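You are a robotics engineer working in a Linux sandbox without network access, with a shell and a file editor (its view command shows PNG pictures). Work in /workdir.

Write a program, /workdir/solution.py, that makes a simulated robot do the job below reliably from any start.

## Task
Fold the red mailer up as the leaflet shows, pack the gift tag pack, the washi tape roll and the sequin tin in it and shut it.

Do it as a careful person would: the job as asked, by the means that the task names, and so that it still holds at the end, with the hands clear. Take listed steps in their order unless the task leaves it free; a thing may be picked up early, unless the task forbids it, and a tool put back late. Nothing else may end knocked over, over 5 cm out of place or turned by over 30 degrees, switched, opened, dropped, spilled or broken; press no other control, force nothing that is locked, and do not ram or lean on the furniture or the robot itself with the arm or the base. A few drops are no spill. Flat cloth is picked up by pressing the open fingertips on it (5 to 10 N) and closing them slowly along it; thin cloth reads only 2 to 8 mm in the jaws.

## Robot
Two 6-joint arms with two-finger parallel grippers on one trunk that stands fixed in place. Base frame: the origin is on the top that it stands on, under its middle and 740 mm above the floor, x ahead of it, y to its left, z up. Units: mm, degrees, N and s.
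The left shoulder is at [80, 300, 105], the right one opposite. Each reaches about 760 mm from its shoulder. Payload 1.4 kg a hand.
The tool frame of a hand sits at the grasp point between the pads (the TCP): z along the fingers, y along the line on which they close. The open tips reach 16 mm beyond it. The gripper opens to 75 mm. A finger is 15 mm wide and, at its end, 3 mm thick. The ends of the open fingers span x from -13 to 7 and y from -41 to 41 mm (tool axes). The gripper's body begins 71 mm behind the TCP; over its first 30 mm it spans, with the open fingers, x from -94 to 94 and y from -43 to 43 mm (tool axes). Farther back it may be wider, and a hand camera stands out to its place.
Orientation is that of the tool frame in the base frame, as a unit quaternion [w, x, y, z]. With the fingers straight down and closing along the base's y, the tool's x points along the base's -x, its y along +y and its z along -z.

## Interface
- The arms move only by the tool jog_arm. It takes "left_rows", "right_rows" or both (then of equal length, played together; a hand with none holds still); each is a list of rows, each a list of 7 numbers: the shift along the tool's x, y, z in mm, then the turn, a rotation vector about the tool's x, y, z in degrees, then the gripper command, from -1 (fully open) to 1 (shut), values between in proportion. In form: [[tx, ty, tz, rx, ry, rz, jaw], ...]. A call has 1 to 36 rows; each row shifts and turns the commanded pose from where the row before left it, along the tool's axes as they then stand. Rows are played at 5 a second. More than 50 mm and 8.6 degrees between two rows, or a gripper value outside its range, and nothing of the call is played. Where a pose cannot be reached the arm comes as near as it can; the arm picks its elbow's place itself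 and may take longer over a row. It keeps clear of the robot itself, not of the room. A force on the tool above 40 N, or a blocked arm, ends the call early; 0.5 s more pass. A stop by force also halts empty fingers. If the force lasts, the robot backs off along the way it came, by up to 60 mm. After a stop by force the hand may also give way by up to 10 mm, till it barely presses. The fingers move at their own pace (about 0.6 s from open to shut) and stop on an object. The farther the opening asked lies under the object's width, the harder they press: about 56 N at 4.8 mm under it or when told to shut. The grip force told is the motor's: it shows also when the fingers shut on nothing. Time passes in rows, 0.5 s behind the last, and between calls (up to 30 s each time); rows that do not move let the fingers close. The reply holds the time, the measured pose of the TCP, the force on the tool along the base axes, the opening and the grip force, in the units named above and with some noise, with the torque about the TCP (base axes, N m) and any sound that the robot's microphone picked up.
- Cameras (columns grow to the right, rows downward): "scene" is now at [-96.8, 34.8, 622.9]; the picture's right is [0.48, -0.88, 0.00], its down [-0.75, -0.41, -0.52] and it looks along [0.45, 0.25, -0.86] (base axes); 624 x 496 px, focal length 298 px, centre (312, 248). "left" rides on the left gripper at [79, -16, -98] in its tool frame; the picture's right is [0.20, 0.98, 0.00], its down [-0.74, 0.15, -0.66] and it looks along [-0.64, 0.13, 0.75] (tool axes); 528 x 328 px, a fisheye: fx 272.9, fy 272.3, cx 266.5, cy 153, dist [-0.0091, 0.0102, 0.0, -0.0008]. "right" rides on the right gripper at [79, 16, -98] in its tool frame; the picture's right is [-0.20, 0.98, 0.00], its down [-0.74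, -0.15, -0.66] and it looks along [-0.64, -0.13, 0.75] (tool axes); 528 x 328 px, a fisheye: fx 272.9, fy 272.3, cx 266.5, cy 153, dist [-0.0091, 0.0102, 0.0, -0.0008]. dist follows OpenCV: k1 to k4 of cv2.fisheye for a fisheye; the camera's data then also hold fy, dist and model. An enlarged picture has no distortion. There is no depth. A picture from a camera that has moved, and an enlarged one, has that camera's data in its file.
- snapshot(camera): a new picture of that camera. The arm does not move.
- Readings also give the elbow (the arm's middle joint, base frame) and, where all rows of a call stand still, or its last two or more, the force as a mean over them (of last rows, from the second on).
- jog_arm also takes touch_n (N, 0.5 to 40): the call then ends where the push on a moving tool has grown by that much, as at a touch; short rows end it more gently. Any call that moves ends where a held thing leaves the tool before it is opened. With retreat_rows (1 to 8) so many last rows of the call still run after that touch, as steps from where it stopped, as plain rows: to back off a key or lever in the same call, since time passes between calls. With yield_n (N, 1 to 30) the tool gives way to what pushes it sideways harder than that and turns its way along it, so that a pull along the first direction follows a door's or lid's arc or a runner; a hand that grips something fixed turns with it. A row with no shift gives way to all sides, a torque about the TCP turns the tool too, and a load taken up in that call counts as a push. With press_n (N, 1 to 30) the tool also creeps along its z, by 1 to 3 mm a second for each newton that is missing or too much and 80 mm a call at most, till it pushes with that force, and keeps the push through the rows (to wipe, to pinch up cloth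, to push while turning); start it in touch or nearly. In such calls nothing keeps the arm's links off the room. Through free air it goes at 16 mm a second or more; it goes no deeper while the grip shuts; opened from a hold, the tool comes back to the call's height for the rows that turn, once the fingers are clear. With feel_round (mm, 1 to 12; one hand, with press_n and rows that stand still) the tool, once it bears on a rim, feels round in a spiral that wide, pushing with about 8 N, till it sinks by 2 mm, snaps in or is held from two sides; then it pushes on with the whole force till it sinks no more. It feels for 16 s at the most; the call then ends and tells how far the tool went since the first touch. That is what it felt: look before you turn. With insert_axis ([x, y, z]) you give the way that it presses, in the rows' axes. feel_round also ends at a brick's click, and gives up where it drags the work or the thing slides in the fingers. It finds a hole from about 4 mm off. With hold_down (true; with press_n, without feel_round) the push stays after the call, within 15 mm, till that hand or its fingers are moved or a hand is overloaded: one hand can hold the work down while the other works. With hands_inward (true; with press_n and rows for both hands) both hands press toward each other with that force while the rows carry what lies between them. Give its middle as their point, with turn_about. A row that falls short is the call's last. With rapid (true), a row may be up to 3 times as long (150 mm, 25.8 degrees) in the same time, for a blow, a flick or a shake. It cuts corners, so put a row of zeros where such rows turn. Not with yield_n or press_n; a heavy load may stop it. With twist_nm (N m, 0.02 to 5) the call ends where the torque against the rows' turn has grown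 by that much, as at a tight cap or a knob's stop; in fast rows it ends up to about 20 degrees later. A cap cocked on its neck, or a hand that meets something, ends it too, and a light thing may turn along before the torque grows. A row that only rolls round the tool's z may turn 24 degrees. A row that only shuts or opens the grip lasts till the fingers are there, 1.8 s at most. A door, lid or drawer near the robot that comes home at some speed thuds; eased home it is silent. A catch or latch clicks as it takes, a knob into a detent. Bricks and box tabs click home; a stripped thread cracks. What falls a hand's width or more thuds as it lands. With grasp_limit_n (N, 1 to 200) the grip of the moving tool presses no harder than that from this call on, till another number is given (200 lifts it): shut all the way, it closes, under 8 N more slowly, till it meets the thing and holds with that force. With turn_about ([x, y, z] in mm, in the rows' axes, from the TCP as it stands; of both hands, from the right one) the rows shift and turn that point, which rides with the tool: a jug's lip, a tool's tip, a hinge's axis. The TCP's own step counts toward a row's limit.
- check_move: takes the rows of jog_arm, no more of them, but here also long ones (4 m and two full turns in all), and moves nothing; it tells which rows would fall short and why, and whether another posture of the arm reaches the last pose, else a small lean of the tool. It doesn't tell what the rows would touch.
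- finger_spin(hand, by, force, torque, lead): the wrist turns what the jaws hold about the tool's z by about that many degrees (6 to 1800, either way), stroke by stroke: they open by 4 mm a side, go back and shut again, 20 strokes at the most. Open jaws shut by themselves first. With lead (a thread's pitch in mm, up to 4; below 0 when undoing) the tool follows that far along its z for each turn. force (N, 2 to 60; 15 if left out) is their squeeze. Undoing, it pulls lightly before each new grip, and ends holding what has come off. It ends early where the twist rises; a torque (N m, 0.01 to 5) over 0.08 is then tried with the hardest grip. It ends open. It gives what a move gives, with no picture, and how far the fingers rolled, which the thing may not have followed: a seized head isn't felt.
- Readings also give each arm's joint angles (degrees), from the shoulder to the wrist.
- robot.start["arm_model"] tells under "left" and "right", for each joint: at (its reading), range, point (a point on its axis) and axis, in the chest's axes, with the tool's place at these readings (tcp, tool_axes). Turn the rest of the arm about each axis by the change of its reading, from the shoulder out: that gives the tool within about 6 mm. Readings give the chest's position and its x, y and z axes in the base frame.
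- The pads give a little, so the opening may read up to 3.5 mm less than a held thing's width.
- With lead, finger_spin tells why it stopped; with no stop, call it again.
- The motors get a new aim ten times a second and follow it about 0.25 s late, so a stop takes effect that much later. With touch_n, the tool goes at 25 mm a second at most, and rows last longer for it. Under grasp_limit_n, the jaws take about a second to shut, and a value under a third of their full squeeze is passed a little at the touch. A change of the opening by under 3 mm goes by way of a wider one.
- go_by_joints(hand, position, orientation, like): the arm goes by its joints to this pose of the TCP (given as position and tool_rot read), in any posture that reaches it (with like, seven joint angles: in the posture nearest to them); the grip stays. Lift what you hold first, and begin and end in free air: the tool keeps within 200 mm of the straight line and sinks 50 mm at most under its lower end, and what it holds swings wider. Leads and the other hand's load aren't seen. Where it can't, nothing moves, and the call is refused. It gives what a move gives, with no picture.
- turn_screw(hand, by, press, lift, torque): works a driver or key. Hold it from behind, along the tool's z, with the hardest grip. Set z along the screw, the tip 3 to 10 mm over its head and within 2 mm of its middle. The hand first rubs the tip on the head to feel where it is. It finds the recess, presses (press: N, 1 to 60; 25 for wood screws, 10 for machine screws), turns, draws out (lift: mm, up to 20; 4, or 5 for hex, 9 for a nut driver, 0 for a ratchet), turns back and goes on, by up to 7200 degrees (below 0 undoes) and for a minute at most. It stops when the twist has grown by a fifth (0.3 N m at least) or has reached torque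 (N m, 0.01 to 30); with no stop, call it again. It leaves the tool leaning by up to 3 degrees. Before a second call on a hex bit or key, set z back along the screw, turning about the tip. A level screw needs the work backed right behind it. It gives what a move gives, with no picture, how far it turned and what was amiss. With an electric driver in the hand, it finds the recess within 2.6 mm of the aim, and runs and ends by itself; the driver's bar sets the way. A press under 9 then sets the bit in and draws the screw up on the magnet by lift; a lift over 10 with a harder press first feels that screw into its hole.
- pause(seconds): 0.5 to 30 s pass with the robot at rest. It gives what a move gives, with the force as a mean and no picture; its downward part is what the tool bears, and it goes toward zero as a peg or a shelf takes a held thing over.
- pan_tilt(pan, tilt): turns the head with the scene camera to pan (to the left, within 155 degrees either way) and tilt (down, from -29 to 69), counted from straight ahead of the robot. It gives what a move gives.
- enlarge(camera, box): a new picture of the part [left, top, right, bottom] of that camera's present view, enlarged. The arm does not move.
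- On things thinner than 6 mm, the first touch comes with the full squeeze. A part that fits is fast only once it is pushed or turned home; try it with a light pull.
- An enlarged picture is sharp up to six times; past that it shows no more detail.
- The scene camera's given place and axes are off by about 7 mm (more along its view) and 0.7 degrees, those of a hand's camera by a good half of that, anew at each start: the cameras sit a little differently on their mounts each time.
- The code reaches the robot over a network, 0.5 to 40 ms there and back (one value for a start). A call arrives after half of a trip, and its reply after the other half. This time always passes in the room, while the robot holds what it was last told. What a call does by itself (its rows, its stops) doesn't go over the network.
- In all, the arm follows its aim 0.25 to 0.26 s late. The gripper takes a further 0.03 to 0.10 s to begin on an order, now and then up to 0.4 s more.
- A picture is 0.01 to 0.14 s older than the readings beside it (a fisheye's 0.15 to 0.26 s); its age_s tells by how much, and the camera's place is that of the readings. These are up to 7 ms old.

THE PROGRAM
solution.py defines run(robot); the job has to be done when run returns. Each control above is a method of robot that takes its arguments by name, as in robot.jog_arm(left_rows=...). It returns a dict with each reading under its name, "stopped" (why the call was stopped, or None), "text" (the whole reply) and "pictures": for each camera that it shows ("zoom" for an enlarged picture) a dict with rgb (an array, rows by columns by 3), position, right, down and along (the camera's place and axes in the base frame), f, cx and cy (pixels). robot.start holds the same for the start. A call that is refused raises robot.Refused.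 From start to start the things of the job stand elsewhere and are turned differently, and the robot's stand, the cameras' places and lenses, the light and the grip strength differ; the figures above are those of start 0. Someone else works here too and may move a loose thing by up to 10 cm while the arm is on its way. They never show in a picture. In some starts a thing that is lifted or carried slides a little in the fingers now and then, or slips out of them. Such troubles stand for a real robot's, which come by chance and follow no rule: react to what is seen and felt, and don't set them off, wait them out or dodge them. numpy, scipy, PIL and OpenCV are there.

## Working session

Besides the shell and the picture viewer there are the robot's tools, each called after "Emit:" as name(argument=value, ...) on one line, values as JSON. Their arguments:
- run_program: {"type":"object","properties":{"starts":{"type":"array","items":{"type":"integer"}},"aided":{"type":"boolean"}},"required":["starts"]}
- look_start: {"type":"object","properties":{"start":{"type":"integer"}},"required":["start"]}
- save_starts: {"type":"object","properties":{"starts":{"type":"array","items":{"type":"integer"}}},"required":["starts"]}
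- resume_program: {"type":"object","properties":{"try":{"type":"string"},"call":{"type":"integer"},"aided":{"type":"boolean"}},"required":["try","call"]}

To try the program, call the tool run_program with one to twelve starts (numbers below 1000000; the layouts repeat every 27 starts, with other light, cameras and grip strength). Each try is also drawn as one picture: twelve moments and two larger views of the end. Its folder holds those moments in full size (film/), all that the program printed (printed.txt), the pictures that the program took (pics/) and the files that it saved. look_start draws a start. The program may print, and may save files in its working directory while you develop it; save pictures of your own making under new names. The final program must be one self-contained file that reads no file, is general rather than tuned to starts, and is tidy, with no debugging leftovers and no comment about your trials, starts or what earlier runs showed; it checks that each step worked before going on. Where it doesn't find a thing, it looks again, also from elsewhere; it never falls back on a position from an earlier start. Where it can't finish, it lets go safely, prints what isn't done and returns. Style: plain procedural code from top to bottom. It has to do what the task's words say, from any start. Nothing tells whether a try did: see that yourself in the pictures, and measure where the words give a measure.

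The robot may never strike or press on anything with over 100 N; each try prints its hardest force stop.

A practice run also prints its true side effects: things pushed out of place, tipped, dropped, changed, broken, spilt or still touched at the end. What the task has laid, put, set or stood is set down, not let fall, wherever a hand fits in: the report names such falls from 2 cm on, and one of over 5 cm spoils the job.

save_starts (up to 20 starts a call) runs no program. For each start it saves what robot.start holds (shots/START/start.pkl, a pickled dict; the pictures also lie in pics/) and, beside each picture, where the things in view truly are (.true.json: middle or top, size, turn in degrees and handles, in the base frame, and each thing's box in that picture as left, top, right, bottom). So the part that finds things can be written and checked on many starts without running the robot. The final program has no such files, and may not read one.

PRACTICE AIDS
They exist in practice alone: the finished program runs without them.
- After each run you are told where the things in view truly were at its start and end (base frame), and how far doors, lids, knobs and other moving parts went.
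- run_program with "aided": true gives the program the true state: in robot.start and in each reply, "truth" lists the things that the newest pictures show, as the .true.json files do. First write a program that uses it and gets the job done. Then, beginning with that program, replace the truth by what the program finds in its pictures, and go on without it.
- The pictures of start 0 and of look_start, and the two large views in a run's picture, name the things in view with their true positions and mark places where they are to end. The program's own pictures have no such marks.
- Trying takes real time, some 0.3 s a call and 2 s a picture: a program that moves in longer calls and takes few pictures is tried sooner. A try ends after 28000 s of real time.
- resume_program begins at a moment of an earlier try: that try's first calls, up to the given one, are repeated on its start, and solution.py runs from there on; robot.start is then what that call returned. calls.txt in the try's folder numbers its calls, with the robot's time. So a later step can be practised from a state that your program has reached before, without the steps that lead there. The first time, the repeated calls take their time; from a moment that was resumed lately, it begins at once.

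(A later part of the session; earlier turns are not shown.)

```bash
cd /workdir && cat my/ops.py
```

```text
def jaw_for(gap):
    return 1 - gap / 37.5


def home(hand):
    p = np.array([290., SIDE[hand] * 300, 120])
    return pose_at(hand, p, leaning(hand, p, 15))


def axes(box):
    B = turn(UP, box['yaw'])
    return B[:, 0], B[:, 1]


def back_off(hand, by=70):
    P, R = S['cmd'][hand]
    move(hand, [(P - by * R[:, 2], R)])


def reach(hand, p, R, jaw, by=70, tip=TIP):
    swing(hand, *pose_at(hand, p - by * R[:, 2], R, tip=tip), jaw=jaw)


def pad_of(R, facing, gap):
    return TIP - np.sign(R[:, 1] @ facing) * np.array([0, gap / 2, 0])


def slide(box, goal):
    p = inside(box, 0, 0, 3)
    hand = 'left' if p[1] > -60 else 'right'
    d = np.r_[goal - p[:2], 0]
    d *= min(1.7, 190 / np.linalg.norm(d))
    R = max((leaning(hand, p + d / 2, tilt) for tilt in (0, 8, 15)), key=lambda R: min(3, *(ik(hand, *pose_at(hand, q, R))[1] for q in (p + 50 * UP, p + d + 40 * UP))))
    reach(hand, p + 20 * UP, R, 1, 30)
    p = land(hand, p, R)
    st(hand, 'touch')
    move(hand, [pose_at(hand, p + d * k, R, -4 * UP + 4 * unit(d)) for k in (0, 0.5, 1)], step=12)
    st(hand, 'slid')
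    S['held', hand] = p, R
    unpress(hand, 50)


def land(hand, p, R, tip=TIP):
    p = p * [1, 1, 0]
    move(hand, [pose_at(hand, p + 14 * UP, R, None, tip)])
    settle(hand, tries=1)
    move(hand, [pose_at(hand, p - 6 * UP, R, None, tip)], step=5)
    return p + tip_of(hand, tip)[2] * UP


def flip(hand, box, flap, x, deg):
    _, hinge, d, outline = PANELS[flap]
    edge = on({**box, flap: 0}, flap, x, d[1] * (outline @ d).max(), 0) * [1, 1, 0]
    inward = -turn(UP, box['yaw']) @ d
    tipped = lambda a, R: turn(cross(UP, inward), a) @ R
    anchor_at = edge + 74 * inward + 3 * UP

    def slack(R):
        return min(ik(hand, *pose_at(hand, anchor_at + h * UP, tipped(a, R), None, pad_of(R, -inward, 74)))[1] for a, h in [(-7, 30), (-7, 0), (deg / 2, 40), (deg, 0)])

    choices = [(turn(inward, aside) @ frame(-UP, s * cross(UP, inward)), abs(aside)) for aside in (0, 6, -6, 12, -12, 18, -18) for s in (1, -1)]
    R = max(choices, key=lambda c: min(slack(c[0]), 4) - c[1] / 100 + slack(c[0]) / 1000)[0]
    say('flip slack', slack(R), R[:, 2])
    pusher, anchor = pad_of(R, inward, 74), pad_of(R, -inward, 74)
    swing(hand, *pose_at(hand, edge - 9 * inward + 35 * UP, tipped(-7, R), None, pusher), jaw=jaw_for(74))
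    p = land(hand, edge - 9 * inward, tipped(-7, R), pusher)
    move(hand, [pose_at(hand, p + k * inward, tipped(-7, R), -3 * UP + 1.5 * inward, pusher) for k in (0, 18)], step=5)
    st(hand, 'abut', pusher); expect(0, 'abut')
    p = tip_of(hand, pusher) + 74 * inward + 3 * UP
    at = lambda a, n: pose_at(hand, p, tipped(a, R), 2 * inward - n * UP, anchor)
    move(hand, [at(-4, 6), at(-4, 16)], step=6)
    st(hand, 'anchored', anchor); st(hand, '', pusher)
    r = grip(hand, 1, 6, grasp_limit_n=12)
    gap = r[hand + '_width']
    p, anchor = p - (74 - gap) / 2 * inward, pad_of(R, -inward, gap)
    st(hand, 'squeezed', anchor); say(r[hand + '_finger_force'])
    try:
        for group in np.array_split(np.arange(0, deg + 1, 5), 3):
            if not 52 < S['last'][hand + '_width'] and not DRY: break
            move(hand, [at(a, 20) for a in group], step=8)
            st(hand, 'flip', anchor); expect(0, 'flip', **{flap: group[-1] + 4})
        else:
            move(hand, [at(0.45 * deg, 20)], step=10)
    except Setback:
        pass
    R = S['cmd'][hand][1]
    move(hand, [pose_at(hand, tip_of(hand, anchor) + 2 * UP, R, None, anchor)] * 3, jaw=-1, grasp_limit_n=200)
    anchor = pad_of(R, -inward, 75)
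    move(hand, [pose_at(hand, p + 14 * UP, R, None, anchor), pose_at(hand, p + 45 * UP, R, None, anchor)], step=12)
    st(hand, 'flipped', anchor); expect(0, 'flipped', **{flap: deg / 2})


def pinch_front(hand, box, x, R):
    angle = np.radians(box['front'])
    edge_y, edge_z = -61.5 - 64 * np.cos(angle), 1.5 + 64 * np.sin(angle)
    depth = min(26, edge_z - 7)
    p = inside(box, x, max(edge_y + 27, -88), edge_z - depth)
    reach(hand, p, R, -1, depth + 25)
    move(hand, [pose_at(hand, p + 12 * UP, R)])
    settle(hand, tries=1)
    move(hand, [pose_at(hand, p, R)], step=10)
    st(hand, 'astride'); expect(0, 'astride')
    grip(hand, 1, 5, grasp_limit_n=16)
    st(hand, 'closing')
    move(hand, [pose_at(hand, inside(box, x, -68, 66 - depth), R)], step=5)
    grip(hand, 1, 3, grasp_limit_n=200)
    st(hand, 'gripped'); expect(0, 'gripped', front=88)


def carry(hand, box, goal):
    ex, ey = axes(box)
    C0, C1 = inside(box, 0, 0, 0), inside(goal, 0, -10, 0)
    spin = (goal['yaw'] - box['yaw'] + 180) % 360 - 180

    def route(P, R):
        turns = [(t, turn(UP, t * spin)) for t in np.linspace(0, 1, 11)]
        return [(C0 + t * (C1 - C0) + Q @ (P - C0), Q @ R) for t, Q in turns]

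    p = inside(box, 0, -80, 50)
    choices = [(turn(ey, aside) @ frame(-UP, s * ex), abs(aside)) for aside in (0, 10, -10, 20, -20) for s in (1, -1)]
    slack = lambda R: min(ik(hand, *pose)[1] for pose in route(*pose_at(hand, p, R)))
    R = max(choices, key=lambda c: min(slack(c[0]), 6) - c[1] / 100 + slack(c[0]) / 1000)[0]
    pinch_front(hand, box, 24 * np.sign(ex @ (BASE[hand] - C0)), R)
    p = tip_of(hand)
    p = p + (-64 - (p - C0) @ ey) * ey + 4 * UP
    move(hand, route(*pose_at(hand, p, R)), step=20)
    settle(hand, tries=1)
    shift(hand, -4 * UP)
    st(hand, 'carried'); expect(0, 'carried', **goal)
    P, R = S['cmd'][hand]
    move(hand, [(P - 18 * turn(UP, spin) @ ey, R)] * 3, jaw=-1)
    back_off(hand, 40)
    st(hand, 'left'); expect(0, 'left', front=44)


def hold_wall(box, hand, goal):
    ex, ey = axes(box)
    m = -SIDE[hand]
    y = -61.5 - 32 * np.cos(np.radians(box['front']))
    p = on(box, 'floor', 35 * m, y, 22)
    R = tool(hand, p, lean(-m * ex, 32), ey)
    reach(hand, p, R, -1, 70)
    move(hand, [pose_at(hand, p, R)], step=15)
    settle(hand, tries=1)
    st(hand, 'astride'); expect(0, 'astride')
    R = turn(ex, 7) @ R
    move(hand, [pose_at(hand, p + (-64 - y) * 0.6 * ey + 4 * UP, R)] * 2, jaw=0)
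    grip(hand, 1, 3, grasp_limit_n=16)
    grip(hand, 1, 2, grasp_limit_n=200)
    z = tip_of(hand)[2]
    p, R = on(goal, 'floor', 35 * m, -64.5, z), turn(UP, goal['yaw'] - box['yaw']) @ R
    move(hand, [pose_at(hand, p + 6 * UP, R)], step=15)
    settle(hand, tries=1)
    move(hand, [pose_at(hand, p, R), pose_at(hand, p, R, -14 * UP)], step=10)
    S['held', hand] = p, R
    st(hand, 'held'); expect(0, 'held', front=83, **goal)


def fold_ear(box, hand, wall):
    ex, ey = axes(box)
    m, d = -SIDE[hand], PANELS[wall][2][1]
    ear = (wall + ' ear', m)
    spot = lambda a, r, off=0: on({**box, ear: a}, ear, m * (95 + r), d * 88, -off)
    R = frame(lean(-m * ex, 56), -ey) if d > 0 else tool(hand, spot(0, 40), lean(-m * ex, 54), ey)
    swung = lambda a: turn(UP, -m * (d > 0) * np.clip((a - 30) / 2.2, 0, 42)) @ R
    start = box.get(ear, 0)
    reach(hand, spot(start, 46, 16), R, 1, 60)
    move(hand, [pose_at(hand, spot(start, 46, 16), R)])
    settle(hand, tries=1)
    st(hand, 'by'); expect(0, 'by')
    for group in [(20, 45), (70, 95), (120, 148)]:
        move(hand, [pose_at(hand, spot(a, 42), swung(a), 3 * unit(spot(a, 42, -1) - spot(a, 42))) for a in group], step=8)
        st(hand, 'ear'); expect(0, 'ear', **{wall[0] + 'e_' + 'pm'[m < 0]: group[-1]})
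    wait(5); st(hand, '5s')
    move(hand, [pose_at(hand, spot(a, r), swung(a)) for a, r in [(130, 46), (95, 50), (60, 60)]], step=15)
    back_off(hand, 50)
    st(hand, 'free'); expect(0, 'free', **{wall[0] + 'e_' + 'pm'[m < 0]: 88})


def square_back(box, hand):
    ex, ey = axes(box)
    m = -SIDE[hand]
    R = frame(lean(-m * ex, 60), -ey)
    at = lambda x, y, z, F=None: pose_at(hand, on(box, 'floor', m * x, y, z), R, F)
    swing(hand, *at(135, 105, 55), jaw=1)
    move(hand, [at(80, 105, 36)], step=15)
    st(hand, 'behind'); expect(0, 'behind')
    move(hand, [at(80, 68, 40, -2 * ey), at(80, 66, 40, -5 * ey)], step=8)
    wait(5); st(hand, 'square'); expect(0, 'square', back=90)
    move(hand, [at(80, 66, 40), at(85, 88, 40), at(150, 88, 50)], step=8)
    st(hand, 'free'); expect(0, 'free', back=85)


def roll_side(box, worker):
    holder, m = OTHER[worker], -SIDE[worker]
    ex, ey = axes(box)
    held, square = S['held', holder]
    leant = lambda a, b=0: turn(ex, b) @ frame(lean(-m * ex, a), -ey)
    pivot, Q = on(box, 'floor', -98 * m, 0, 0), turn(ey, -9 * m)
    reach(worker, on(box, 'floor', 250 * m, 0, 14), leant(56), 1, 30)
    move(holder, [pose_at(holder, held, square), pose_at(holder, pivot + Q @ (held - pivot) + 3 * UP, Q @ square)], step=8)
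    move(worker, [pose_at(worker, on(box, 'floor', 250 * m, 0, 14), leant(56))])
    settle(worker, tries=1)
    st(worker, 'tilted')
    move(worker, [pose_at(worker, on(box, 'floor', 208 * m, 0, 14), leant(56))], step=10)
    st(worker, 'under'); expect(0, 'under')
    held, square = held + 3 * ey, turn(ex, -8) @ square
    move(holder, [pose_at(holder, held, square), pose_at(holder, held, square, -14 * UP)], step=8)
    S['held', holder] = held, square
    st(worker, 'flat'); expect(0, 'flat', front=90)

    def at(o, t, i, tilt, front, n, tip=TIP, r=208):
        shape = {**box, ('outer', m): o, ('top', m): t, ('inner', m): i}
        return pose_at(worker, on(shape, ('inner', m), r * m, -5, 0), leant(tilt, front), n * fold(shape)['inner', m][0][:, 2], tip)

    for shapes in [[(20, 3, 5, 56, 0, 1), (40, 5, 10, 52, 0, 1)], [(62, 8, 12, 45, 5, 2), (82, 12, 18, 35, 12, 2)], [(85, 25, 30, 20, 20, 3), (85, 40, 45, 5, 25, 4)]]:
        move(worker, [at(*s) for s in shapes], step=8)
        o, t, i = shapes[-1][:3]
        st(worker, 'roll'); expect(0, 'roll', **{k + '_' + 'pm'[m < 0]: v for k, v in dict(outer=o, top=t, inner=i).items()})
    pad = lambda gap: pad_of(leant(0, 25), m * ex, gap)
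    for gap in (20, 40, 58):
        move(worker, [at(85, 40, 45, 0, 25, 4, pad(gap))] * 2, jaw=jaw_for(gap))
    st(worker, 'open', pad(58)); expect(0, 'open')
    for z, gap in [(55, 58), (40, 50), (30, 40), (24, 32)]:
        move(worker, [pose_at(worker, on(box, 'floor', 104 * m, -5, z), leant(0, 25), -3 * UP, pad(-gap))], step=5, jaw=jaw_for(gap))
        st(worker, 'comb', pad(gap)); expect(0, 'comb')
    locked = lock_side(box, worker, leant(0, 25))
    expect(0, 'pinch', **{k + '_' + 'pm'[m < 0]: 90 for k in ('outer', 'top', 'inner')})
    grip(worker, jaw_for(36), grasp_limit_n=200); back_off(worker, 90)
    st(worker, 'done')
    return locked


def lock_side(box, hand, R):
    at = lambda z: pose_at(hand, inside(box, -94 * SIDE[hand], -5, z), R)
    clicks = S['clicks']
    for newtons in (6, 3, 12, 2, 8):
        move(hand, [at(24)], step=6)
        for _ in range(7):
            squeezed = grip(hand, 1, 3, grasp_limit_n=200)[hand + '_width']; st(hand, 'squeeze')
            grip(hand, 1, 3, grasp_limit_n=5 if squeezed > 11.5 else newtons)
            if squeezed <= 11.5:
                break
        move(hand, [at(0)], step=3); st(hand, 'drag')
        if DRY or S['clicks'] > clicks:
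            return True
        grip(hand, jaw_for(14)); st(hand, 'eased')
        if S['clicks'] > clicks:
            return True
        move(hand, [at(36)], step=8)
    return False


def let_go(hand):
    p, R = S.pop(('held', hand))
    move(hand, [pose_at(hand, tip_of(hand), R)], step=15)
    grip(hand, jaw_for(40))
    leave(hand)


def leave(hand):
    p, R = tip_of(hand) * [1, 1, 0] + 105 * UP, S['cmd'][hand][1]
    move(hand, [pose_at(hand, p + [0, 40 * SIDE[hand], 0], R), pose_at(hand, p + [-20, 170 * SIDE[hand], 0], R)])
    swing(hand, *home(hand))


def pin_floor(box, hand):
    ey = axes(box)[1]
    p = inside(box, 10 * SIDE[hand], -15, 3)
    R = tool(hand, p, lean(ey, 43), ey)
    reach(hand, p + 12 * UP, R, 1, 80)
    press(hand, p, R, 18, 4 * ey)
    st(hand, 'hold'); expect(0, 'hold')


def over_crease(box, hand, r, angle):
    return on({**box, 'back': angle}, 'back', 15 * SIDE[hand], 61.5 + r, 0)


def facing_crease(box, hand, tilt):
    ey = axes(box)[1]
    return frame(lean(-ey, tilt), tool(hand, over_crease(box, hand, 260, 5), lean(-ey, 55), UP)[:, 0])


def lift_lid(box, hand):
    pad = pad_of(facing_crease(box, hand, 55), UP, 40)
    below = lambda r, z, tilt: pose_at(hand, over_crease(box, hand, r, 0) + z * UP, facing_crease(box, hand, tilt), None, pad)
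    swing(hand, *below(258, 40, 58), jaw=jaw_for(40))
    level = np.clip(58 * np.sin(np.radians(box['tuck'])) - 4, 9, 16)
    move(hand, [below(258, level, 60)])
    settle(hand, tries=1)
    st(hand, 'level', pad)
    move(hand, [below(222, level + 2, 62)], step=8)
    st(hand, 'under', pad); expect(0, 'under', lid=8)

    def at(back, lid, tuck):
        p = on({**box, 'back': back, 'lid': lid, 'tuck': tuck}, 'tuck', 15 * SIDE[hand], 280)
        return pose_at(hand, p, facing_crease(box, hand, 90 - back - lid - tuck))

    move(hand, [at(4, 8, 14)], step=12)
    grip(hand, 1, 3)
    st(hand, 'pinched'); expect(0, 'pinched', back=5, lid=15, tuck=6)
    for back, lid, tuck in [(25, 12, 0), (50, 10, -5), (75, 8, -22)]:
        move(hand, [at(back - short, lid, tuck) for short in (14, 7, 0)], step=20)
        st(hand, 'arc'); expect(0, 'arc', back=back, lid=lid, tuck=tuck)
    move(hand, [at(60, 10, -12), at(48, 10, -5), at(35, 10, 0)], step=20)
    grip(hand, jaw_for(30), 2)
    back_off(hand, 45)
    st(hand, 'off'); expect(0, 'off', back=38, lid=8, tuck=0)


def crease_back(box, hand):
    def at(r, angle, tilt, aside=0, newtons=0):
        R = turn(UP, SIDE[hand] * aside) @ facing_crease(box, hand, tilt)
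        return pose_at(hand, over_crease(box, hand, r, angle), R, newtons * fold({**box, 'back': angle})['back'][0][:, 2])

    move(hand, [at(280, 20, 62, 5), at(265, 12, 66, 10), at(215, 13, 70, 15)], step=25, jaw=1)
    st(hand, 'low'); expect(0, 'low', back=25, lid=0)
    move(hand, [at(205, 35, 78, 20), at(195, 54, 80, 20)], step=20)
    st(hand, 'lifted'); expect(0, 'lifted', back=54)
    move(hand, [at(140, 54, 80, 20), at(90, 52, 76, 18), at(54, 50, 70, 12)], step=15)
    st(hand, 'down'); expect(0, 'down', back=52)
    for angle, tilt, newtons in [(70, 64, 5), (90, 60, 5), (115, 55, 6), (135, 48, 7), (147, 42, 9)]:
        move(hand, [at(48, angle, tilt, 0, newtons)], step=8)
        st(hand, 'over'); expect(0, 'over', back=angle, lid=5)
    wait(10)
    move(hand, [at(52, 115, 52), at(55, 85, 58), at(75, 55, 60), at(140, 30, 55)], step=15)
    st(hand, 'free'); expect(0, 'free', back=80)


def inside(box, x, y, z):
    return on(box, 'floor', x, y, z)


def grasp_for(hand, p, yaw, tilt):
    out = unit((p - BASE[hand]) * [1, 1, 0])
    ways = [turn(UP, a) @ out for a in range(-90, 91, 15)] if yaw is None else [turn(UP, yaw + a)[:, 0] for a in (0, 180)]

    def merit(R):
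        P = pose_at(hand, p, R)[0]
        camera = P + R @ [79, 0, -98] - BASE[hand]
        return min(ik(hand, P, R)[1], ik(hand, P - 85 * R[:, 2], R)[1], (np.hypot(*camera[:2]) - 100) / 2, 15) + 2 * R[:, 2] @ out

    return max((frame(lean(d, t), -d) for d in ways for t in (tilt, tilt - 10)), key=merit)


def hover(hand, name, p, yaw, tilt):
    for _ in range(3):
        reach(hand, p, grasp_for(hand, p, yaw, tilt), -1, 85)
        wait(0.5)
        view, before = snap(hand), p
        score, p, yaw = locate_item(view, name, p[:2] - 130, p[:2] + 130)
        keep('hover', hand, view, name=name); say('HOVER', name, '%.2f' % score, p, yaw, true_item(name))
        if score < 0.5:
            break
        if np.linalg.norm(p - before) < 15:
            return p, grasp_for(hand, p, yaw, tilt)
    raise Setback(f'the {name} is not under the hand')


def holding(hand):
    width = S['last'][hand + '_width']
    if not 38 < width < 58 and not DRY:
        raise Setback('nothing in the fingers')
    return width


def pick(hand, p, R):
    move(hand, [pose_at(hand, p + 22 * UP, R)])
    settle(hand, tries=1)
    move(hand, [pose_at(hand, p - 4 * UP, R)], step=7)
    say('down', tip_of(hand), force(hand))
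    move(hand, [pose_at(hand, np.r_[p[:2], tip_of(hand)[2] + 3], R)])
    grip(hand, 1, 5, grasp_limit_n=20)
    say('gripped', tip_of(hand), S['last'][hand + '_width'])
    holding(hand)
    move(hand, [pose_at(hand, p + 32 * UP, R)], step=15)


def placing(box, hand, x, y, z, tilt):
    ey = axes(box)[1]
    return pose_at(hand, inside(box, -SIDE[hand] * x, y, z), frame(lean(ey, tilt), -ey))


def place(box, hand, x, y, tilt):
    at = lambda x, y, z, more=0: placing(box, hand, x, y, z, tilt + more)
    over = min(y, 0) - 25
    swing(hand, *at(190, over, 42))
    holding(hand); expect(0, 'beside')
    move(hand, [at(175, over, 95), at(x, over, 95)])
    expect(0, 'above')
    move(hand, [at(x, y - 5, 75, 4)])
    settle(hand, tries=1)
    holding(hand); expect(0, 'above')
    move(hand, [at(x, y, 28)], step=15)
    settle(hand, tries=1); st(hand, 'low')
    move(hand, [at(x, y, 3)], step=6)
    st(hand, 'down')
    grip(hand, jaw_for(S['last'][hand + '_width'] + 12 if S['last'][hand + '_width'] > 38 else 60), grasp_limit_n=200)
    expect(0, 'open')
    move(hand, [at(x, y, 30), at(x, y - 3, 52)], step=10)


def nudge(box, hand, y, tilt):
    at = lambda x, z: placing(box, hand, x, y, z, tilt)
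    move(hand, [at(-20, 50)], step=10, jaw=1)
    settle(hand, tries=1)
    move(hand, [at(-20, 15)], step=8)
    st(hand, 'before'); expect(0, 'before')
    move(hand, [at(19, 15)], step=6)
    settle(hand, tries=1)
    st(hand, 'nudged'); expect(0, 'nudged')
    move(hand, [at(8, 16), at(8, 52)], step=10)


def withdraw(box, hand):
    P, R = S['cmd'][hand]
    ex, ey = axes(box)
    P = P + 25 * UP - 8 * ey
    out = P + 25 * UP - (20 + max(0, (P - inside(box, 0, 0, 0)) @ ey)) * ey
    move(hand, [(P, R), (out, R), (out - SIDE[hand] * 190 * ex, R)])


def hold_box(box, hand, goal):
    ex, ey = axes(box)
    m = -SIDE[hand]
    p = inside(box, 45 * m, -63, 42)
    R = tool(hand, p, lean(-m * ex, 32), ey)
    swing(hand, *pose_at(hand, inside(box, 220 * m, -85, 105), R), jaw=jaw_for(50))
    move(hand, [pose_at(hand, inside(box, 80 * m, -68, 100), R)])
    move(hand, [pose_at(hand, p, R)], step=15)
    settle(hand, tries=1)
    grip(hand, 1, grasp_limit_n=200)
    S['held', hand] = p, R
    bring(box, hand, goal)


def bring(box, hand, goal):
    p, R = inside(goal, -45 * SIDE[hand], -63, 42), turn(UP, goal['yaw'] - box['yaw']) @ S['held', hand][1]
    move(hand, [pose_at(hand, p + 2 * UP, R)], step=15)
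    settle(hand, tries=1)
    move(hand, [pose_at(hand, p, R, -8 * UP)] * 2, step=10)
    S['held', hand] = p, R
    st(hand, 'held'); expect(0, 'held', **goal)


def wing_spot(box, hand, angle, r, off=0):
    m = -SIDE[hand]
    return on({**box, ('wing', m): angle}, ('wing', m), m * (87 + r), 192, -off)


def bend_wings(box):
    ex = axes(box)[0]
    now = {h: box.get(('wing', -SIDE[h]), 0) for h in BASE}

    def at(hand, angle, r=30):
        R = turn(UP, SIDE[hand] * angle) @ frame(lean(SIDE[hand] * ex, 55), -UP)
        return pose_at(hand, wing_spot(box, hand, angle, r, -1.5), R)

    play({h: joint_path(h, *at(h, now[h], 100)) for h in BASE}, dict.fromkeys(BASE, jaw_for(56)))
    both(lambda h: at(h, now[h]), step=20)
    settle_both()
    st('left', 'astride'); expect(0, 'astride')
    both(*[S['cmd'].get] * 4, jaw=1, grasp_limit_n=25)
    st('left', 'pinched'); st('right', '')
    for goal in (dict(left=122, right=35), dict(left=56, right=122), dict(left=58, right=58)):
        both(*[lambda h, t=t: at(h, now[h] + t * (goal[h] - now[h])) for t in np.linspace(0, 1, 11)[1:]], step=15)
        now = goal
        st('left', 'bent'); st('right', ''); expect(0, 'bent', wing_m=now['left'], wing_p=now['right'])
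    both(*[S['cmd'].get] * 2, jaw=jaw_for(40), grasp_limit_n=200)
    both(lambda h: at(h, now[h], 85), lambda h: at(h, 20, 125))
    st('left', 'free'); expect(0, 'free')


def crease_wings(box):
    ex, ey = axes(box)
    R = {h: frame(lean(SIDE[h] * ex, 72), -UP) for h in BASE}
    start = {h: box.get(('wing', -SIDE[h]), 0) for h in BASE}

    def at(hand, angle, r, gap, newtons=0, off=0):
        return pose_at(hand, wing_spot(box, hand, angle, r) - off * SIDE[hand] * ex, R[hand], newtons * SIDE[hand] * ex, pad_of(R[hand], ey, gap))

    tips = lambda tag, gap: [st(h, tag, pad_of(R[h], ey, gap)) for h in BASE]
    play({h: joint_path(h, *at(h, start[h], 38, 62, 0, 45)) for h in BASE}, dict.fromkeys(BASE, jaw_for(62)))
    both(lambda h: at(h, start[h], 38, 62, 0, 16), step=15)
    settle_both()
    tips('by', 62); expect(0, 'by')
    for angles in [(75, 90), (100, 112)]:
        both(*[lambda h, a=a: at(h, a, 38, 62, 3) for a in angles], step=6)
        tips('pushed', 62); expect(0, 'pushed', wing_m=angles[-1], wing_p=angles[-1])
    for angle, gap in [(130, 42), (146, 30), (162, 18)]:
        both(*[lambda h: at(h, angle, 41, gap, 3)] * 3, step=6, jaw=jaw_for(gap), grasp_limit_n=14)
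        tips('over', gap); expect(0, 'over', wing_m=angle, wing_p=angle)
    wait(4); tips('4s', gap)
    for angle, r, gap in [(150, 40, 24), (136, 38, 31), (118, 34, 35)]:
        both(*[lambda h: at(h, angle, r, gap)] * 2, step=6, jaw=jaw_for(gap), grasp_limit_n=200)
        tips('easing', gap)
    both(lambda h: at(h, 90, 30, gap), lambda h: at(h, 90, 30, gap, 0, 14), step=5)
    tips('eased', gap)
    both(lambda h: at(h, 90, 30, gap, 0, 70), step=20)
    tips('free', gap); expect(0, 'free', wing_m=92, wing_p=92)


def fold_tuck(box, hand):
    m = -SIDE[hand]
    ex, ey = axes(box)
    p = on(box, 'tuck', 55 * m, 278)
    R = frame(lean(-m * ex, 66), -UP)

    def at(lid, tuck, F=None):
        shape = {**box, 'lid': lid, 'tuck': tuck}
        return pose_at(hand, on(shape, 'tuck', 55 * m, 278), turn(ex, box['back'] + lid + tuck - 90) @ R, F)

    reach(hand, p, R, jaw_for(60), 60)
    move(hand, [pose_at(hand, p, R)], step=15)
    settle(hand, tries=1)
    grip(hand, 1)
    st(hand, 'pinched'); expect(0, 'pinched')
    for group in [[(-4, 15), (-8, 30), (-12, 50)], [(-16, 70), (-20, 90), (-22, 104)]]:
        move(hand, [at(*a) for a in group], step=10)
        st(hand, 'tuck'); expect(0, 'tuck', lid=group[-1][0], tuck=group[-1][1])
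    wait(5); st(hand, '5s')
    move(hand, [at(-12, 80), at(0, 52)], step=12)
    grip(hand, jaw_for(40)); back_off(hand, 60)
    st(hand, 'free'); expect(0, 'free', lid=0, tuck=50)


def pointing(way, azimuth, tilt, roll):
    d = turn(UP, azimuth) @ way
    return frame(lean(d, tilt), turn(lean(d, tilt), roll) @ -d)


def back_stop(box, hand):
    ex, ey = axes(box)
    m = -SIDE[hand]
    R = pointing(-m * ex, 35 * m, 63, 50 * m)
    at = lambda x, y, z, F=None: pose_at(hand, inside(box, m * x, y, z), R, F)
    swing(hand, *at(115, 105, 55), jaw=1)
    expect(0, 'beside')
    move(hand, [at(46, 84, 38)])
    settle(hand, tries=1)
    move(hand, [at(46, 63 + 38 * np.cos(np.radians(box['back'])), 38)], step=6)
    st(hand, 'behind'); expect(0, 'behind')


def shut(box, hand):
    s = SIDE[hand]
    ex, ey = axes(box)
    leant = lambda tilt, aside: turn(ex, tilt) @ frame(lean(s * ex, aside), -s * ex)

    x, y, _ = inside(box, 0, 38 * np.cos(np.radians(box['back'])), 0)
    square = {**box, 'x': x, 'y': y, 'back': 90}

    def astride(lid, tuck, tilt, aside, widest):
        shape, R = {**(box if lid < 8 else square), 'lid': lid, 'tuck': tuck}, leant(tilt, aside)
        p, n = on(shape, 'tuck', 40 * s, 289 if tuck < 100 else 284, -2), fold(shape)['lid'][0][:, 2]
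        gap = min(widest, (on(shape, 'lid', 0, 200, 0) - p) @ n / (turn(ex, tilt) @ ey @ n))
        return pose_at(hand, p, R, fold(shape)['tuck'][0][:, 2], pad_of(R, ey, widest if tuck < 100 else gap)), widest if tuck < 100 else gap

    def on_lid(lid, tilt, gap, newtons, off=0):
        R = leant(tilt, 10)
        return pose_at(hand, on({**square, 'lid': lid}, 'lid', 35 * s, 208, -off), R, -newtons * UP, pad_of(R, -ey, gap))

    (P, R), gap = astride(box['lid'], box['tuck'], 12, 42, 60)
    swing(hand, P + 25 * UP - 125 * s * ex, R, jaw=jaw_for(gap))
    move(hand, [(P + 25 * UP, R), (P + 12 * UP, R)])
    settle(hand, tries=1)
    st(hand, 'over'); expect(0, 'over')
    for shape in [(10, 66, 10, 38, 60), (24, 70, 8, 32, 60), (38, 72, 10, 26, 60), (38, 95, 10, 24, 52), (38, 122, 10, 22, 60),
                  (50, 124, 21, 14, 60), (61, 124, 30, 10, 60)]:
        pose, gap = astride(*shape)
        move(hand, [pose, pose], step=5, jaw=jaw_for(gap))
        if shape[0] in (24, 50):
            settle(hand, tries=1)
        st(hand, 'lower', pad_of(pose[1], ey, gap)); expect(0, 'lower', back=90, lid=shape[0], tuck=shape[1])
    for lid, tilt, gap in [(70, 30, 40), (76, 18, 42), (80, 5, 58), (84, 0, 72)]:
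        move(hand, [on_lid(lid, tilt, gap, 3)] * 2, step=5, jaw=jaw_for(gap))
        st(hand, 'enter', pad_of(R, -ey, gap)); expect(0, 'enter', lid=lid, tuck=98)
    move(hand, [on_lid(91, 0, gap, 10)], step=5)
    st(hand, 'shut', pad_of(R, -ey, gap)); expect(0, 'shut', lid=90, tuck=90)
    wait(4)
    move(hand, [on_lid(90, 0, gap, 0), on_lid(90, 0, gap, 0, 25)], step=10)
    st(hand, 'off')
    at = lambda y, z, newtons=0: pose_at(hand, inside(square, 40 * s, y, z), leant(35, 10), newtons * ey)
    move(hand, [at(-88, 95)], jaw=1)
    move(hand, [at(-88, 48)], step=20)
    move(hand, [at(-62, 48, 2)] * 3, step=6)
    st(hand, 'squared'); expect(0, 'squared')
    move(hand, [at(-85, 48), at(-95, 125)], step=20)
```

```bash
cd /workdir && cat my/main2.py; cat my/dbg.py
```

```text
BENCH = dict(x=275, y=0, yaw=270)
ITEMS = {'gift tag pack': (20, -4, 30), 'washi tape roll': (-12, 26, 42), 'sequin tin': (-35, -22, 18)}
TABLE = (-120, -750), (600, 750)


def attempts(what, count=3):
    yield from range(count)
    raise Unfinished(what)


def tried(step, *args):
    try:
        step(*args)
        return True
    except Setback as setback:
        print('setback:', setback); say('SETBACK', step.__name__, setback)
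        clear_hands()
        return False


def go_home(*hands):
    play({h: joint_path(h, *home(h)) for h in hands or BASE})


def clear_hands():
    for hand in BASE:
        S.pop(('held', hand), None)
        sync(hand)
        if np.linalg.norm(tip_of(hand) - home(hand)[0]) > 50:
            grip(hand, jaw_for(min(S['last'][hand + '_width'] + 14, 75)), grasp_limit_n=200)
            back_off(hand, 60)
            shift(hand, max(0, 105 - tip_of(hand)[2]) * UP)
            leave(hand)


def look(*outcomes):
    before = S['box']
    priors = [{**before, **outcome} for outcome in (*outcomes, {})]
    spread = dict(x=8, y=8, yaw=3, **{wall: 3 for wall in ('front', 'back') if before.get(wall, 0) > 10})
    if any(('held', hand) in S for hand in BASE):
        spread.pop('front', None)
    spread.update({k: np.clip(abs(v - before.get(k, 0)) / 3, 6, 15) for outcome in outcomes for k, v in outcome.items()})
    for wide in (0, 1):
        view = close_up(np.vstack([rim_points(prior) for prior in priors]), 25 + 25 * wide)
        box = max((fit_region(view, prior, spread) for prior in priors), key=lambda fit: fit[0])[1]
        box = fit_edges(view, box, spread, (6, 4, 3))[0]
        if misfit(view, box) < 700:
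            break
        spin = (priors[0]['yaw'] - before['yaw'] + 180) % 360 - 180
        on_the_way = lambda t: dict(yaw=before['yaw'] + t * spin, **{k: before[k] + t * (priors[0][k] - before[k]) for k in 'xy'})
        priors = [box] + [{**prior, **on_the_way(t)} for prior in (priors[0], before) for t in (0, 0.33, 0.67, 1)]
        spread = {**{k: 2 * v for k, v in spread.items()}, 'x': 35, 'y': 35, 'yaw': 15}
    S['box'] = {**box, 'yaw': (box['yaw'] + 30) % 360 - 30}
    looked(view, S['box'], misfit(view, box), wide)
    return S['box']


def angle(panel):
    return S['box'].get(panel, 0)


def find_blank():
    for pan, tilt in [(15, 62), (-25, 62), (50, 60), (0, 45)]:
        score, box = locate_blank(head(pan, tilt))
        if score > 0.45:
            S['box'], quality = fit_edges(close_up(rim_points(box), 12), box, dict(x=30, y=30, yaw=15), (16, 10, 6, 3))
            say('blank', show(S['box']), '%.2f %.2f' % (score, quality), 'true', ts())
            return S['box']
    raise Unfinished('find the mailer')


def centre_blank():
    for _ in range(5):
        box = find_blank()
        goal = np.array([np.clip(box['x'] + 10, 215, 255), 10])
        if np.linalg.norm(goal - [box['x'], box['y']]) < 40:
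            return
        tried(slide, box, goal)
        go_home()
    find_blank()


def calibrate():
    for _ in attempts('match the cameras to the arms', 2):
        scene = close_up(rim_points(S['box']), 12)
        pictures = {hand: [] for hand in BASE}
        for hand, m in SIDE.items():
            for x, y, z, azimuth, tilt, roll in VIEWPOINTS:
                swing(hand, *pose_at(hand, [x, m * y, z], pointing(np.array([1., 0, 0]), m * azimuth, tilt, m * roll)), jaw=-1)
                wait(0.5)
                pictures[hand].append(snap(hand))
            go_home(hand)
        solved = solve_errors(S['box'], scene, pictures)
        if solved:
            break
        find_blank()
    S['box'], S['error'] = solved
    for hand in BASE:
        sync(hand)
    set_gauge(S['box']); say(S['error'])
    head(15, 62)


def raise_front(hand):
    for _ in attempts('raise the front wall', 6):
        if angle('front') > 17:
            return
        tried(flip, hand, S['box'], 'front', 30 * SIDE[hand], 50)
        go_home()
        look({'front': 35})


def lies_at(goal, mm=25, degrees=12):
    box = S['box']
    return np.hypot(box['x'] - goal['x'], box['y'] - goal['y']) < mm and abs((box['yaw'] - goal['yaw'] + 180) % 360 - 180) < degrees


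def turn_blank(hand, goal):
    for _ in attempts('turn the blank', 4):
        if lies_at(goal, 35, 15):
            return
        raise_front(OTHER[hand])
        if tried(carry, hand, S['box'], goal):
            leave(hand)
        look({**goal, 'front': 42})


def raise_back(hand):
    holder = OTHER[hand]
    for _ in attempts('raise the back wall', 6):
        if angle('back') > 68:
            return
        if angle('back') < 15:
            tried(flip, hand, S['box'], 'tuck', 25 * SIDE[hand], 40)
            go_home()
            if look({'tuck': 15})['tuck'] < 5:
                continue
        tried(bend_back, hand, holder)
        S['box'].update(lid=0, tuck=0)
        look({'back': 82}, {'back': 35})


def bend_back(hand, holder):
    pin_floor(S['box'], holder)
    box = look()
    if angle('back') < 15:
        lift_lid(box, hand)
        box = look({'back': 30, 'lid': 4, 'tuck': 0})
    else:
        swing(hand, *pose_at(hand, over_crease(box, hand, 290, 25), facing_crease(box, hand, 60)), jaw=1)
    if angle('back') > 15:
        crease_back(box, hand)
    go_home(hand)
    unpress(holder, 15)
    back_off(holder, 80)
    go_home(holder)


def steady_front(hand):
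    if ('held', hand) in S:
        return
    for _ in attempts('take hold of the front wall'):
        if tried(hold_wall, S['box'], hand, BENCH):
            if look({**BENCH, 'front': 83})['front'] > 66 and lies_at(BENCH):
                S['box']['front'] = 83
                return
            let_go(hand)
        look({**BENCH, 'front': 42})


def turn_in_ear(hand, wall):
    ear = wall + ' ear', -SIDE[hand]
    for _ in attempts(f'fold a {wall} ear in'):
        if angle(ear) > 70:
            S['box'][ear] = 90
            return
        steady_front(OTHER[hand])
        tried(fold_ear, S['box'], hand, wall)
        look({ear: 90, 'back': 65}, {ear: 90})


def erect_side(hand):
    side = [(name, -SIDE[hand]) for name in ('outer', 'top', 'inner')]
    for _ in attempts('lock a side wall', 4):
        turn_in_ear(hand, 'front')
        turn_in_ear(hand, 'back')
        steady_front(OTHER[hand])
        if angle('back') < 86 and angle(side[0]) < 20:
            tried(square_back, S['box'], hand)
            look({'back': 83})
        steady_front(OTHER[hand])
        if tried(roll_side, S['box'], hand):
            go_home(hand)
            let_go(OTHER[hand])
        locked = dict(zip(side, (90, 90, 90)), front=88, back=88)
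        look(locked, dict(zip(side, (45, 45, 55)), front=55), dict(zip(side, (45, 45, 55))))
        if angle(side[0]) > 72:
            S['box'].update(zip(side, (90, 90, 90)))
            return


def spot_items(view):
    for name in ITEMS:
        score, *place = locate_item(view, name, *TABLE)
        say('spot', name, '%.2f' % score, *place, true_item(name))
        if score > 0.5:
            S['seen'][name] = place


def search(name):
    if name not in S['seen']:
        go_home()
        spot_items(snap('scene'))
    for hand, m in SIDE.items():
        for azimuth in (70, 35, 100, -10):
            if name not in S['seen']:
                p = BASE[hand] + turn(UP, m * azimuth) @ [230, 0, 170]
                swing(hand, *pose_at(hand, p, leaning(hand, p, 10)), jaw=-1)
                wait(0.5)
                spot_items(snap(hand))
        if name not in S['seen']:
            go_home(hand)
    return S['seen'].pop(name, None)


def in_box(p):
    return (abs((p - inside(S['box'], 0, 0, 0)) @ turn(UP, S['box']['yaw']))[:2] < [90, 60]).all()


def fetch(hand, name, p, yaw):
    x, y, tilt = ITEMS[name]
    pick(hand, *hover(hand, name, p, yaw, min(tilt, 32)))
    box = look()
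    place(box, hand, x, y, tilt)
    if yaw is not None:
        nudge(box, hand, y, tilt)
    withdraw(box, hand)


def pack(name):
    for _ in attempts(f'pack the {name}', 5):
        place = search(name)
        if place and in_box(place[0]):
            return
        if place and tried(fetch, S.setdefault('packer', 'left' if place[0][1] > 0 else 'right'), name, *place):
            look(); item_log(name)
            return


def fold_wings():
    wings = [('wing', m) for m in (1, -1)]
    for _ in attempts('fold the lid wings', 4):
        if min(map(angle, wings)) < 42:
            tried(bend_wings, S['box'])
            look(dict.fromkeys(wings, 58))
        if min(map(angle, wings)) > 42:
            tried(crease_wings, S['box'])
            go_home()
            look(dict.fromkeys(wings, 93))
        if min(map(angle, wings)) > 84:
            S['box'].update(dict.fromkeys(wings, 93))
            return


def bend_tuck():
    for goal in [dict(x=285, y=-15, yaw=270)]:
        hold_box(S['box'], 'right', goal)
        fold_tuck(look(goal), 'left')
    go_home('left')
    goal = dict(x=268, y=-10, yaw=252)
    bring(look({'tuck': 52, 'back': 85}), 'right', goal)
    let_go('right')


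def close_lid():
    back_stop(S['box'], 'right')
    shut(look(), 'left')
    go_home('left')
    back_off('right', 90)
    go_home()
    wait(3)


def survey():
    S['seen'] = {}
    spot_items(prepare(S['robot'].start['pictures']['scene'], 'scene'))
    go_home()
    centre_blank()
    calibrate()
    S['turner'] = 'right' if S['box']['yaw'] <= 90 else 'left'; mark('calibrated')


def front_up():
    hand = S['turner']
    raise_front(OTHER[hand])
    turn_blank(hand, dict(x=270, y=95 * SIDE[hand], yaw=90 + 90 * SIDE[hand])); mark('sideways')


def back_up():
    hand = S['turner']
    raise_back(OTHER[hand])
    turn_blank(hand, dict(x=285, y=55 * SIDE[hand], yaw=90 + 138 * SIDE[hand]))
    turn_blank(hand, dict(x=280, y=0, yaw=270)); mark('benched')


def side1(): erect_side('right'); mark('side1')
def side2(): erect_side('left'); mark('erected')


def packing():
    for name in ITEMS:
        pack(name)
    go_home(); mark('packed')


def wings():
    fold_wings()
    for _ in attempts('fold the tuck flap'):
        tried(bend_tuck)
        if look(dict(x=268, y=-10, yaw=252, tuck=52))['tuck'] > 35:
            break
    mark('folded')


def close():
    for _ in attempts('shut the lid', 2):
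        tried(close_lid)
        if look(dict(lid=90, tuck=90, back=90), dict(lid=50, tuck=65))['lid'] > 78:
            break


ALL = STAGES = 'survey front_up back_up side1 side2 packing wings close'


def job():
    for stage in (STAGES if STATE else ALL).split(): globals()[stage]()


def run(robot):
    begin(robot)
    try:
        job()
        print('done')
    except (Setback, Unfinished) as e:
        print('NOT DONE', e); say('NOT DONE', e)
        clear_hands()
    finally:
        dump()
import copy, pickle
np.set_printoptions(precision=1, suppress=True, linewidth=200)
STATE=None; DRY=False
KNOWN = {}; LOG = []; VIEWS = []; LINES = []
NAMES = {'front wall': 'front', 'back wall': 'back', 'lid': 'lid', 'tuck flap': 'tuck'}
for _s, _n in ((1, 'right '), (-1, 'left ')):
    for _a, _b in (('front ear', 'front ear'), ('back ear', 'back ear'), ('lid wing', 'wing'), ('outer wall', 'outer'), ('wall top', 'top'), ('inner wall', 'inner')):
        NAMES[_n + _a] = (_b, _s)
def learn(r):
    for t in r.get('truth') or []: KNOWN[t['name']] = t
def mine(p):
    a, b, d = S.get('gauge', (np.zeros(3), np.zeros(3), 0))
    return b + turn(UP, d) @ (np.array(p, float) - a)
def set_gauge(box):
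    if 'red mailer' not in KNOWN: return
    m = KNOWN['red mailer']
    S['gauge'] = np.r_[m['centre'][:2], 0], np.array([box['x'], box['y'], 0]), ((box['yaw'] - m['yaw'] + 180) % 360 - 180) * 0.6
def tb():
    if 'red mailer' not in KNOWN: return S['box']
    m = KNOWN['red mailer']; c = mine(m['centre'])
    box = dict(x=c[0], y=c[1], yaw=(m['yaw'] + S.get('gauge', [0] * 3)[2] + 30) % 360 - 30)
    for n, k in NAMES.items():
        if 'red mailer ' + n in KNOWN: box[k] = KNOWN['red mailer ' + n]['now'] * (1 if isinstance(k, str) else 1)
    return box
def short(k): return k[0].upper() if isinstance(k, str) else ''.join(w[0] for w in k[0].split()) + '+-'[k[1] < 0]
def show(b): return f"({b['x']:.0f},{b['y']:.0f},{b['yaw']:.0f}) " + ' '.join(f'{short(k)}{v:.0f}' for k, v in b.items() if k in PANELS and abs(v) > 2.5 and (isinstance(k, str) or k[0] == 'wing' or not 65 < b.get(('inner', k[1]), 0)))
def ts():
    m = KNOWN.get('red mailer')
    return show(tb()) + (f" tilt{m['tilt']:.0f}" if m and m['tilt'] > 1 else '')
def say(*a): LINES.append(' '.join(map(str, a)))
def state(): return copy.deepcopy({k: v for k, v in S.items() if k not in ('robot', 'last', 'scene', 'strict')})
def mark(tag):
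    if LOG and tag: LOG[-1].setdefault('tags', []).append(tag); LOG[-1]['S'] = state(); LOG[-1]['known'] = dict(KNOWN)
def st(hand, tag='', tip=TIP):
    b = tb(); B = turn(UP, b['yaw'])
    i = lambda v: ','.join('%.0f' % a for a in v)
    mark(tag)
    say(tag, hand[0], i(B.T @ (tip_of(hand, tip) - [b['x'], b['y'], 0])), 'F', i(B.T @ force(hand)), 'w%.0f' % S['last'][hand + '_width'], ts())
class Spy:
    def __init__(s, robot): s.robot = robot; s.start = robot.start; s.Refused = robot.Refused
    def __getattr__(s, name):
        def call(**k):
            r = getattr(s.robot, name)(**k); learn(r)
            if 'left_position' in r: LOG.append(dict(clock=r.get('clock', 0), known=dict(KNOWN), r={k: v for k, v in r.items() if k not in ('pictures', 'text', 'truth')}))
            if r.get('stopped') or [k for k in r if 'reach' in k]: say('STOP', r.get('stopped'), [r[k] for k in r if 'reach' in k])
            if r.get('heard'): say('HEARD', r['heard'])
            return r
        return call
def keep(tag, camera, view, **more):
    if not DRY: VIEWS.append(dict(tag=tag, camera=camera, picture={k: v for k, v in view.items() if k not in ('redness', 'hidden', 'vote', 'pose', 'q')}, last={k: v for k, v in S['last'].items() if k not in ('pictures', 'text', 'truth')},
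                 error=dict(S['error']), truth=tb() if KNOWN else None, tilt=KNOWN.get('red mailer', {}).get('tilt'), items={n: (mine(k['centre']), k.get('yaw')) for n, k in KNOWN.items() if 'mailer' not in n}, **more))
def dump():
    pickle.dump(LOG, open('log.pkl', 'wb')); pickle.dump(VIEWS, open('views.pkl', 'wb')); open('lines.txt', 'w').write('\n'.join(LINES) + '\n')
def expect(*a, **k): pass
def true_item(n): return (mine(KNOWN[n]['centre']), KNOWN[n].get('yaw'), KNOWN[n].get('tilt')) if n in KNOWN else ''
def item_log(n):
    if n in KNOWN: say('ITEM', n, turn(UP, -tb()['yaw']) @ (mine(KNOWN[n]['centre']) - inside(tb(), 0, 0, 0)), KNOWN[n].get('tilt'))
def looked(view, box, bad, wide):
    import sys
    tag = sys._getframe(2).f_code.co_name
    keep(tag, 'scene', view, est=dict(box)); mark('L:' + tag); t = tb()
    err = {k: (box.get(k, 0) - t.get(k, 0) + 180) % 360 - 180 for k in {*box, *t}}
    say('LOOK', tag, show(box), 'mis%.0f' % bad, 'WIDE' * wide, '| err', *['%s%+.0f' % (k if k in ('x', 'y', 'yaw') else short(k), e) for k, e in err.items() if abs(e) > (2.5 if k in ('x', 'y', 'yaw') else 5 if isinstance(k, str) else 12)])
_begin = begin
def begin(robot):
    global STATE
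    if not DRY and robot.start['clock'] < 1: STATE = None
    _begin(Spy(robot))
    if STATE: S.update(STATE[0]); KNOWN.update(STATE[1])
    learn(robot.start)
    if STATE: S['scene'] = snap('scene'); S.setdefault('seen', {})
    if STATE and 'seen' not in STATE[0]: S['box'] = tb(); S['turner'] = S.get('W')
```

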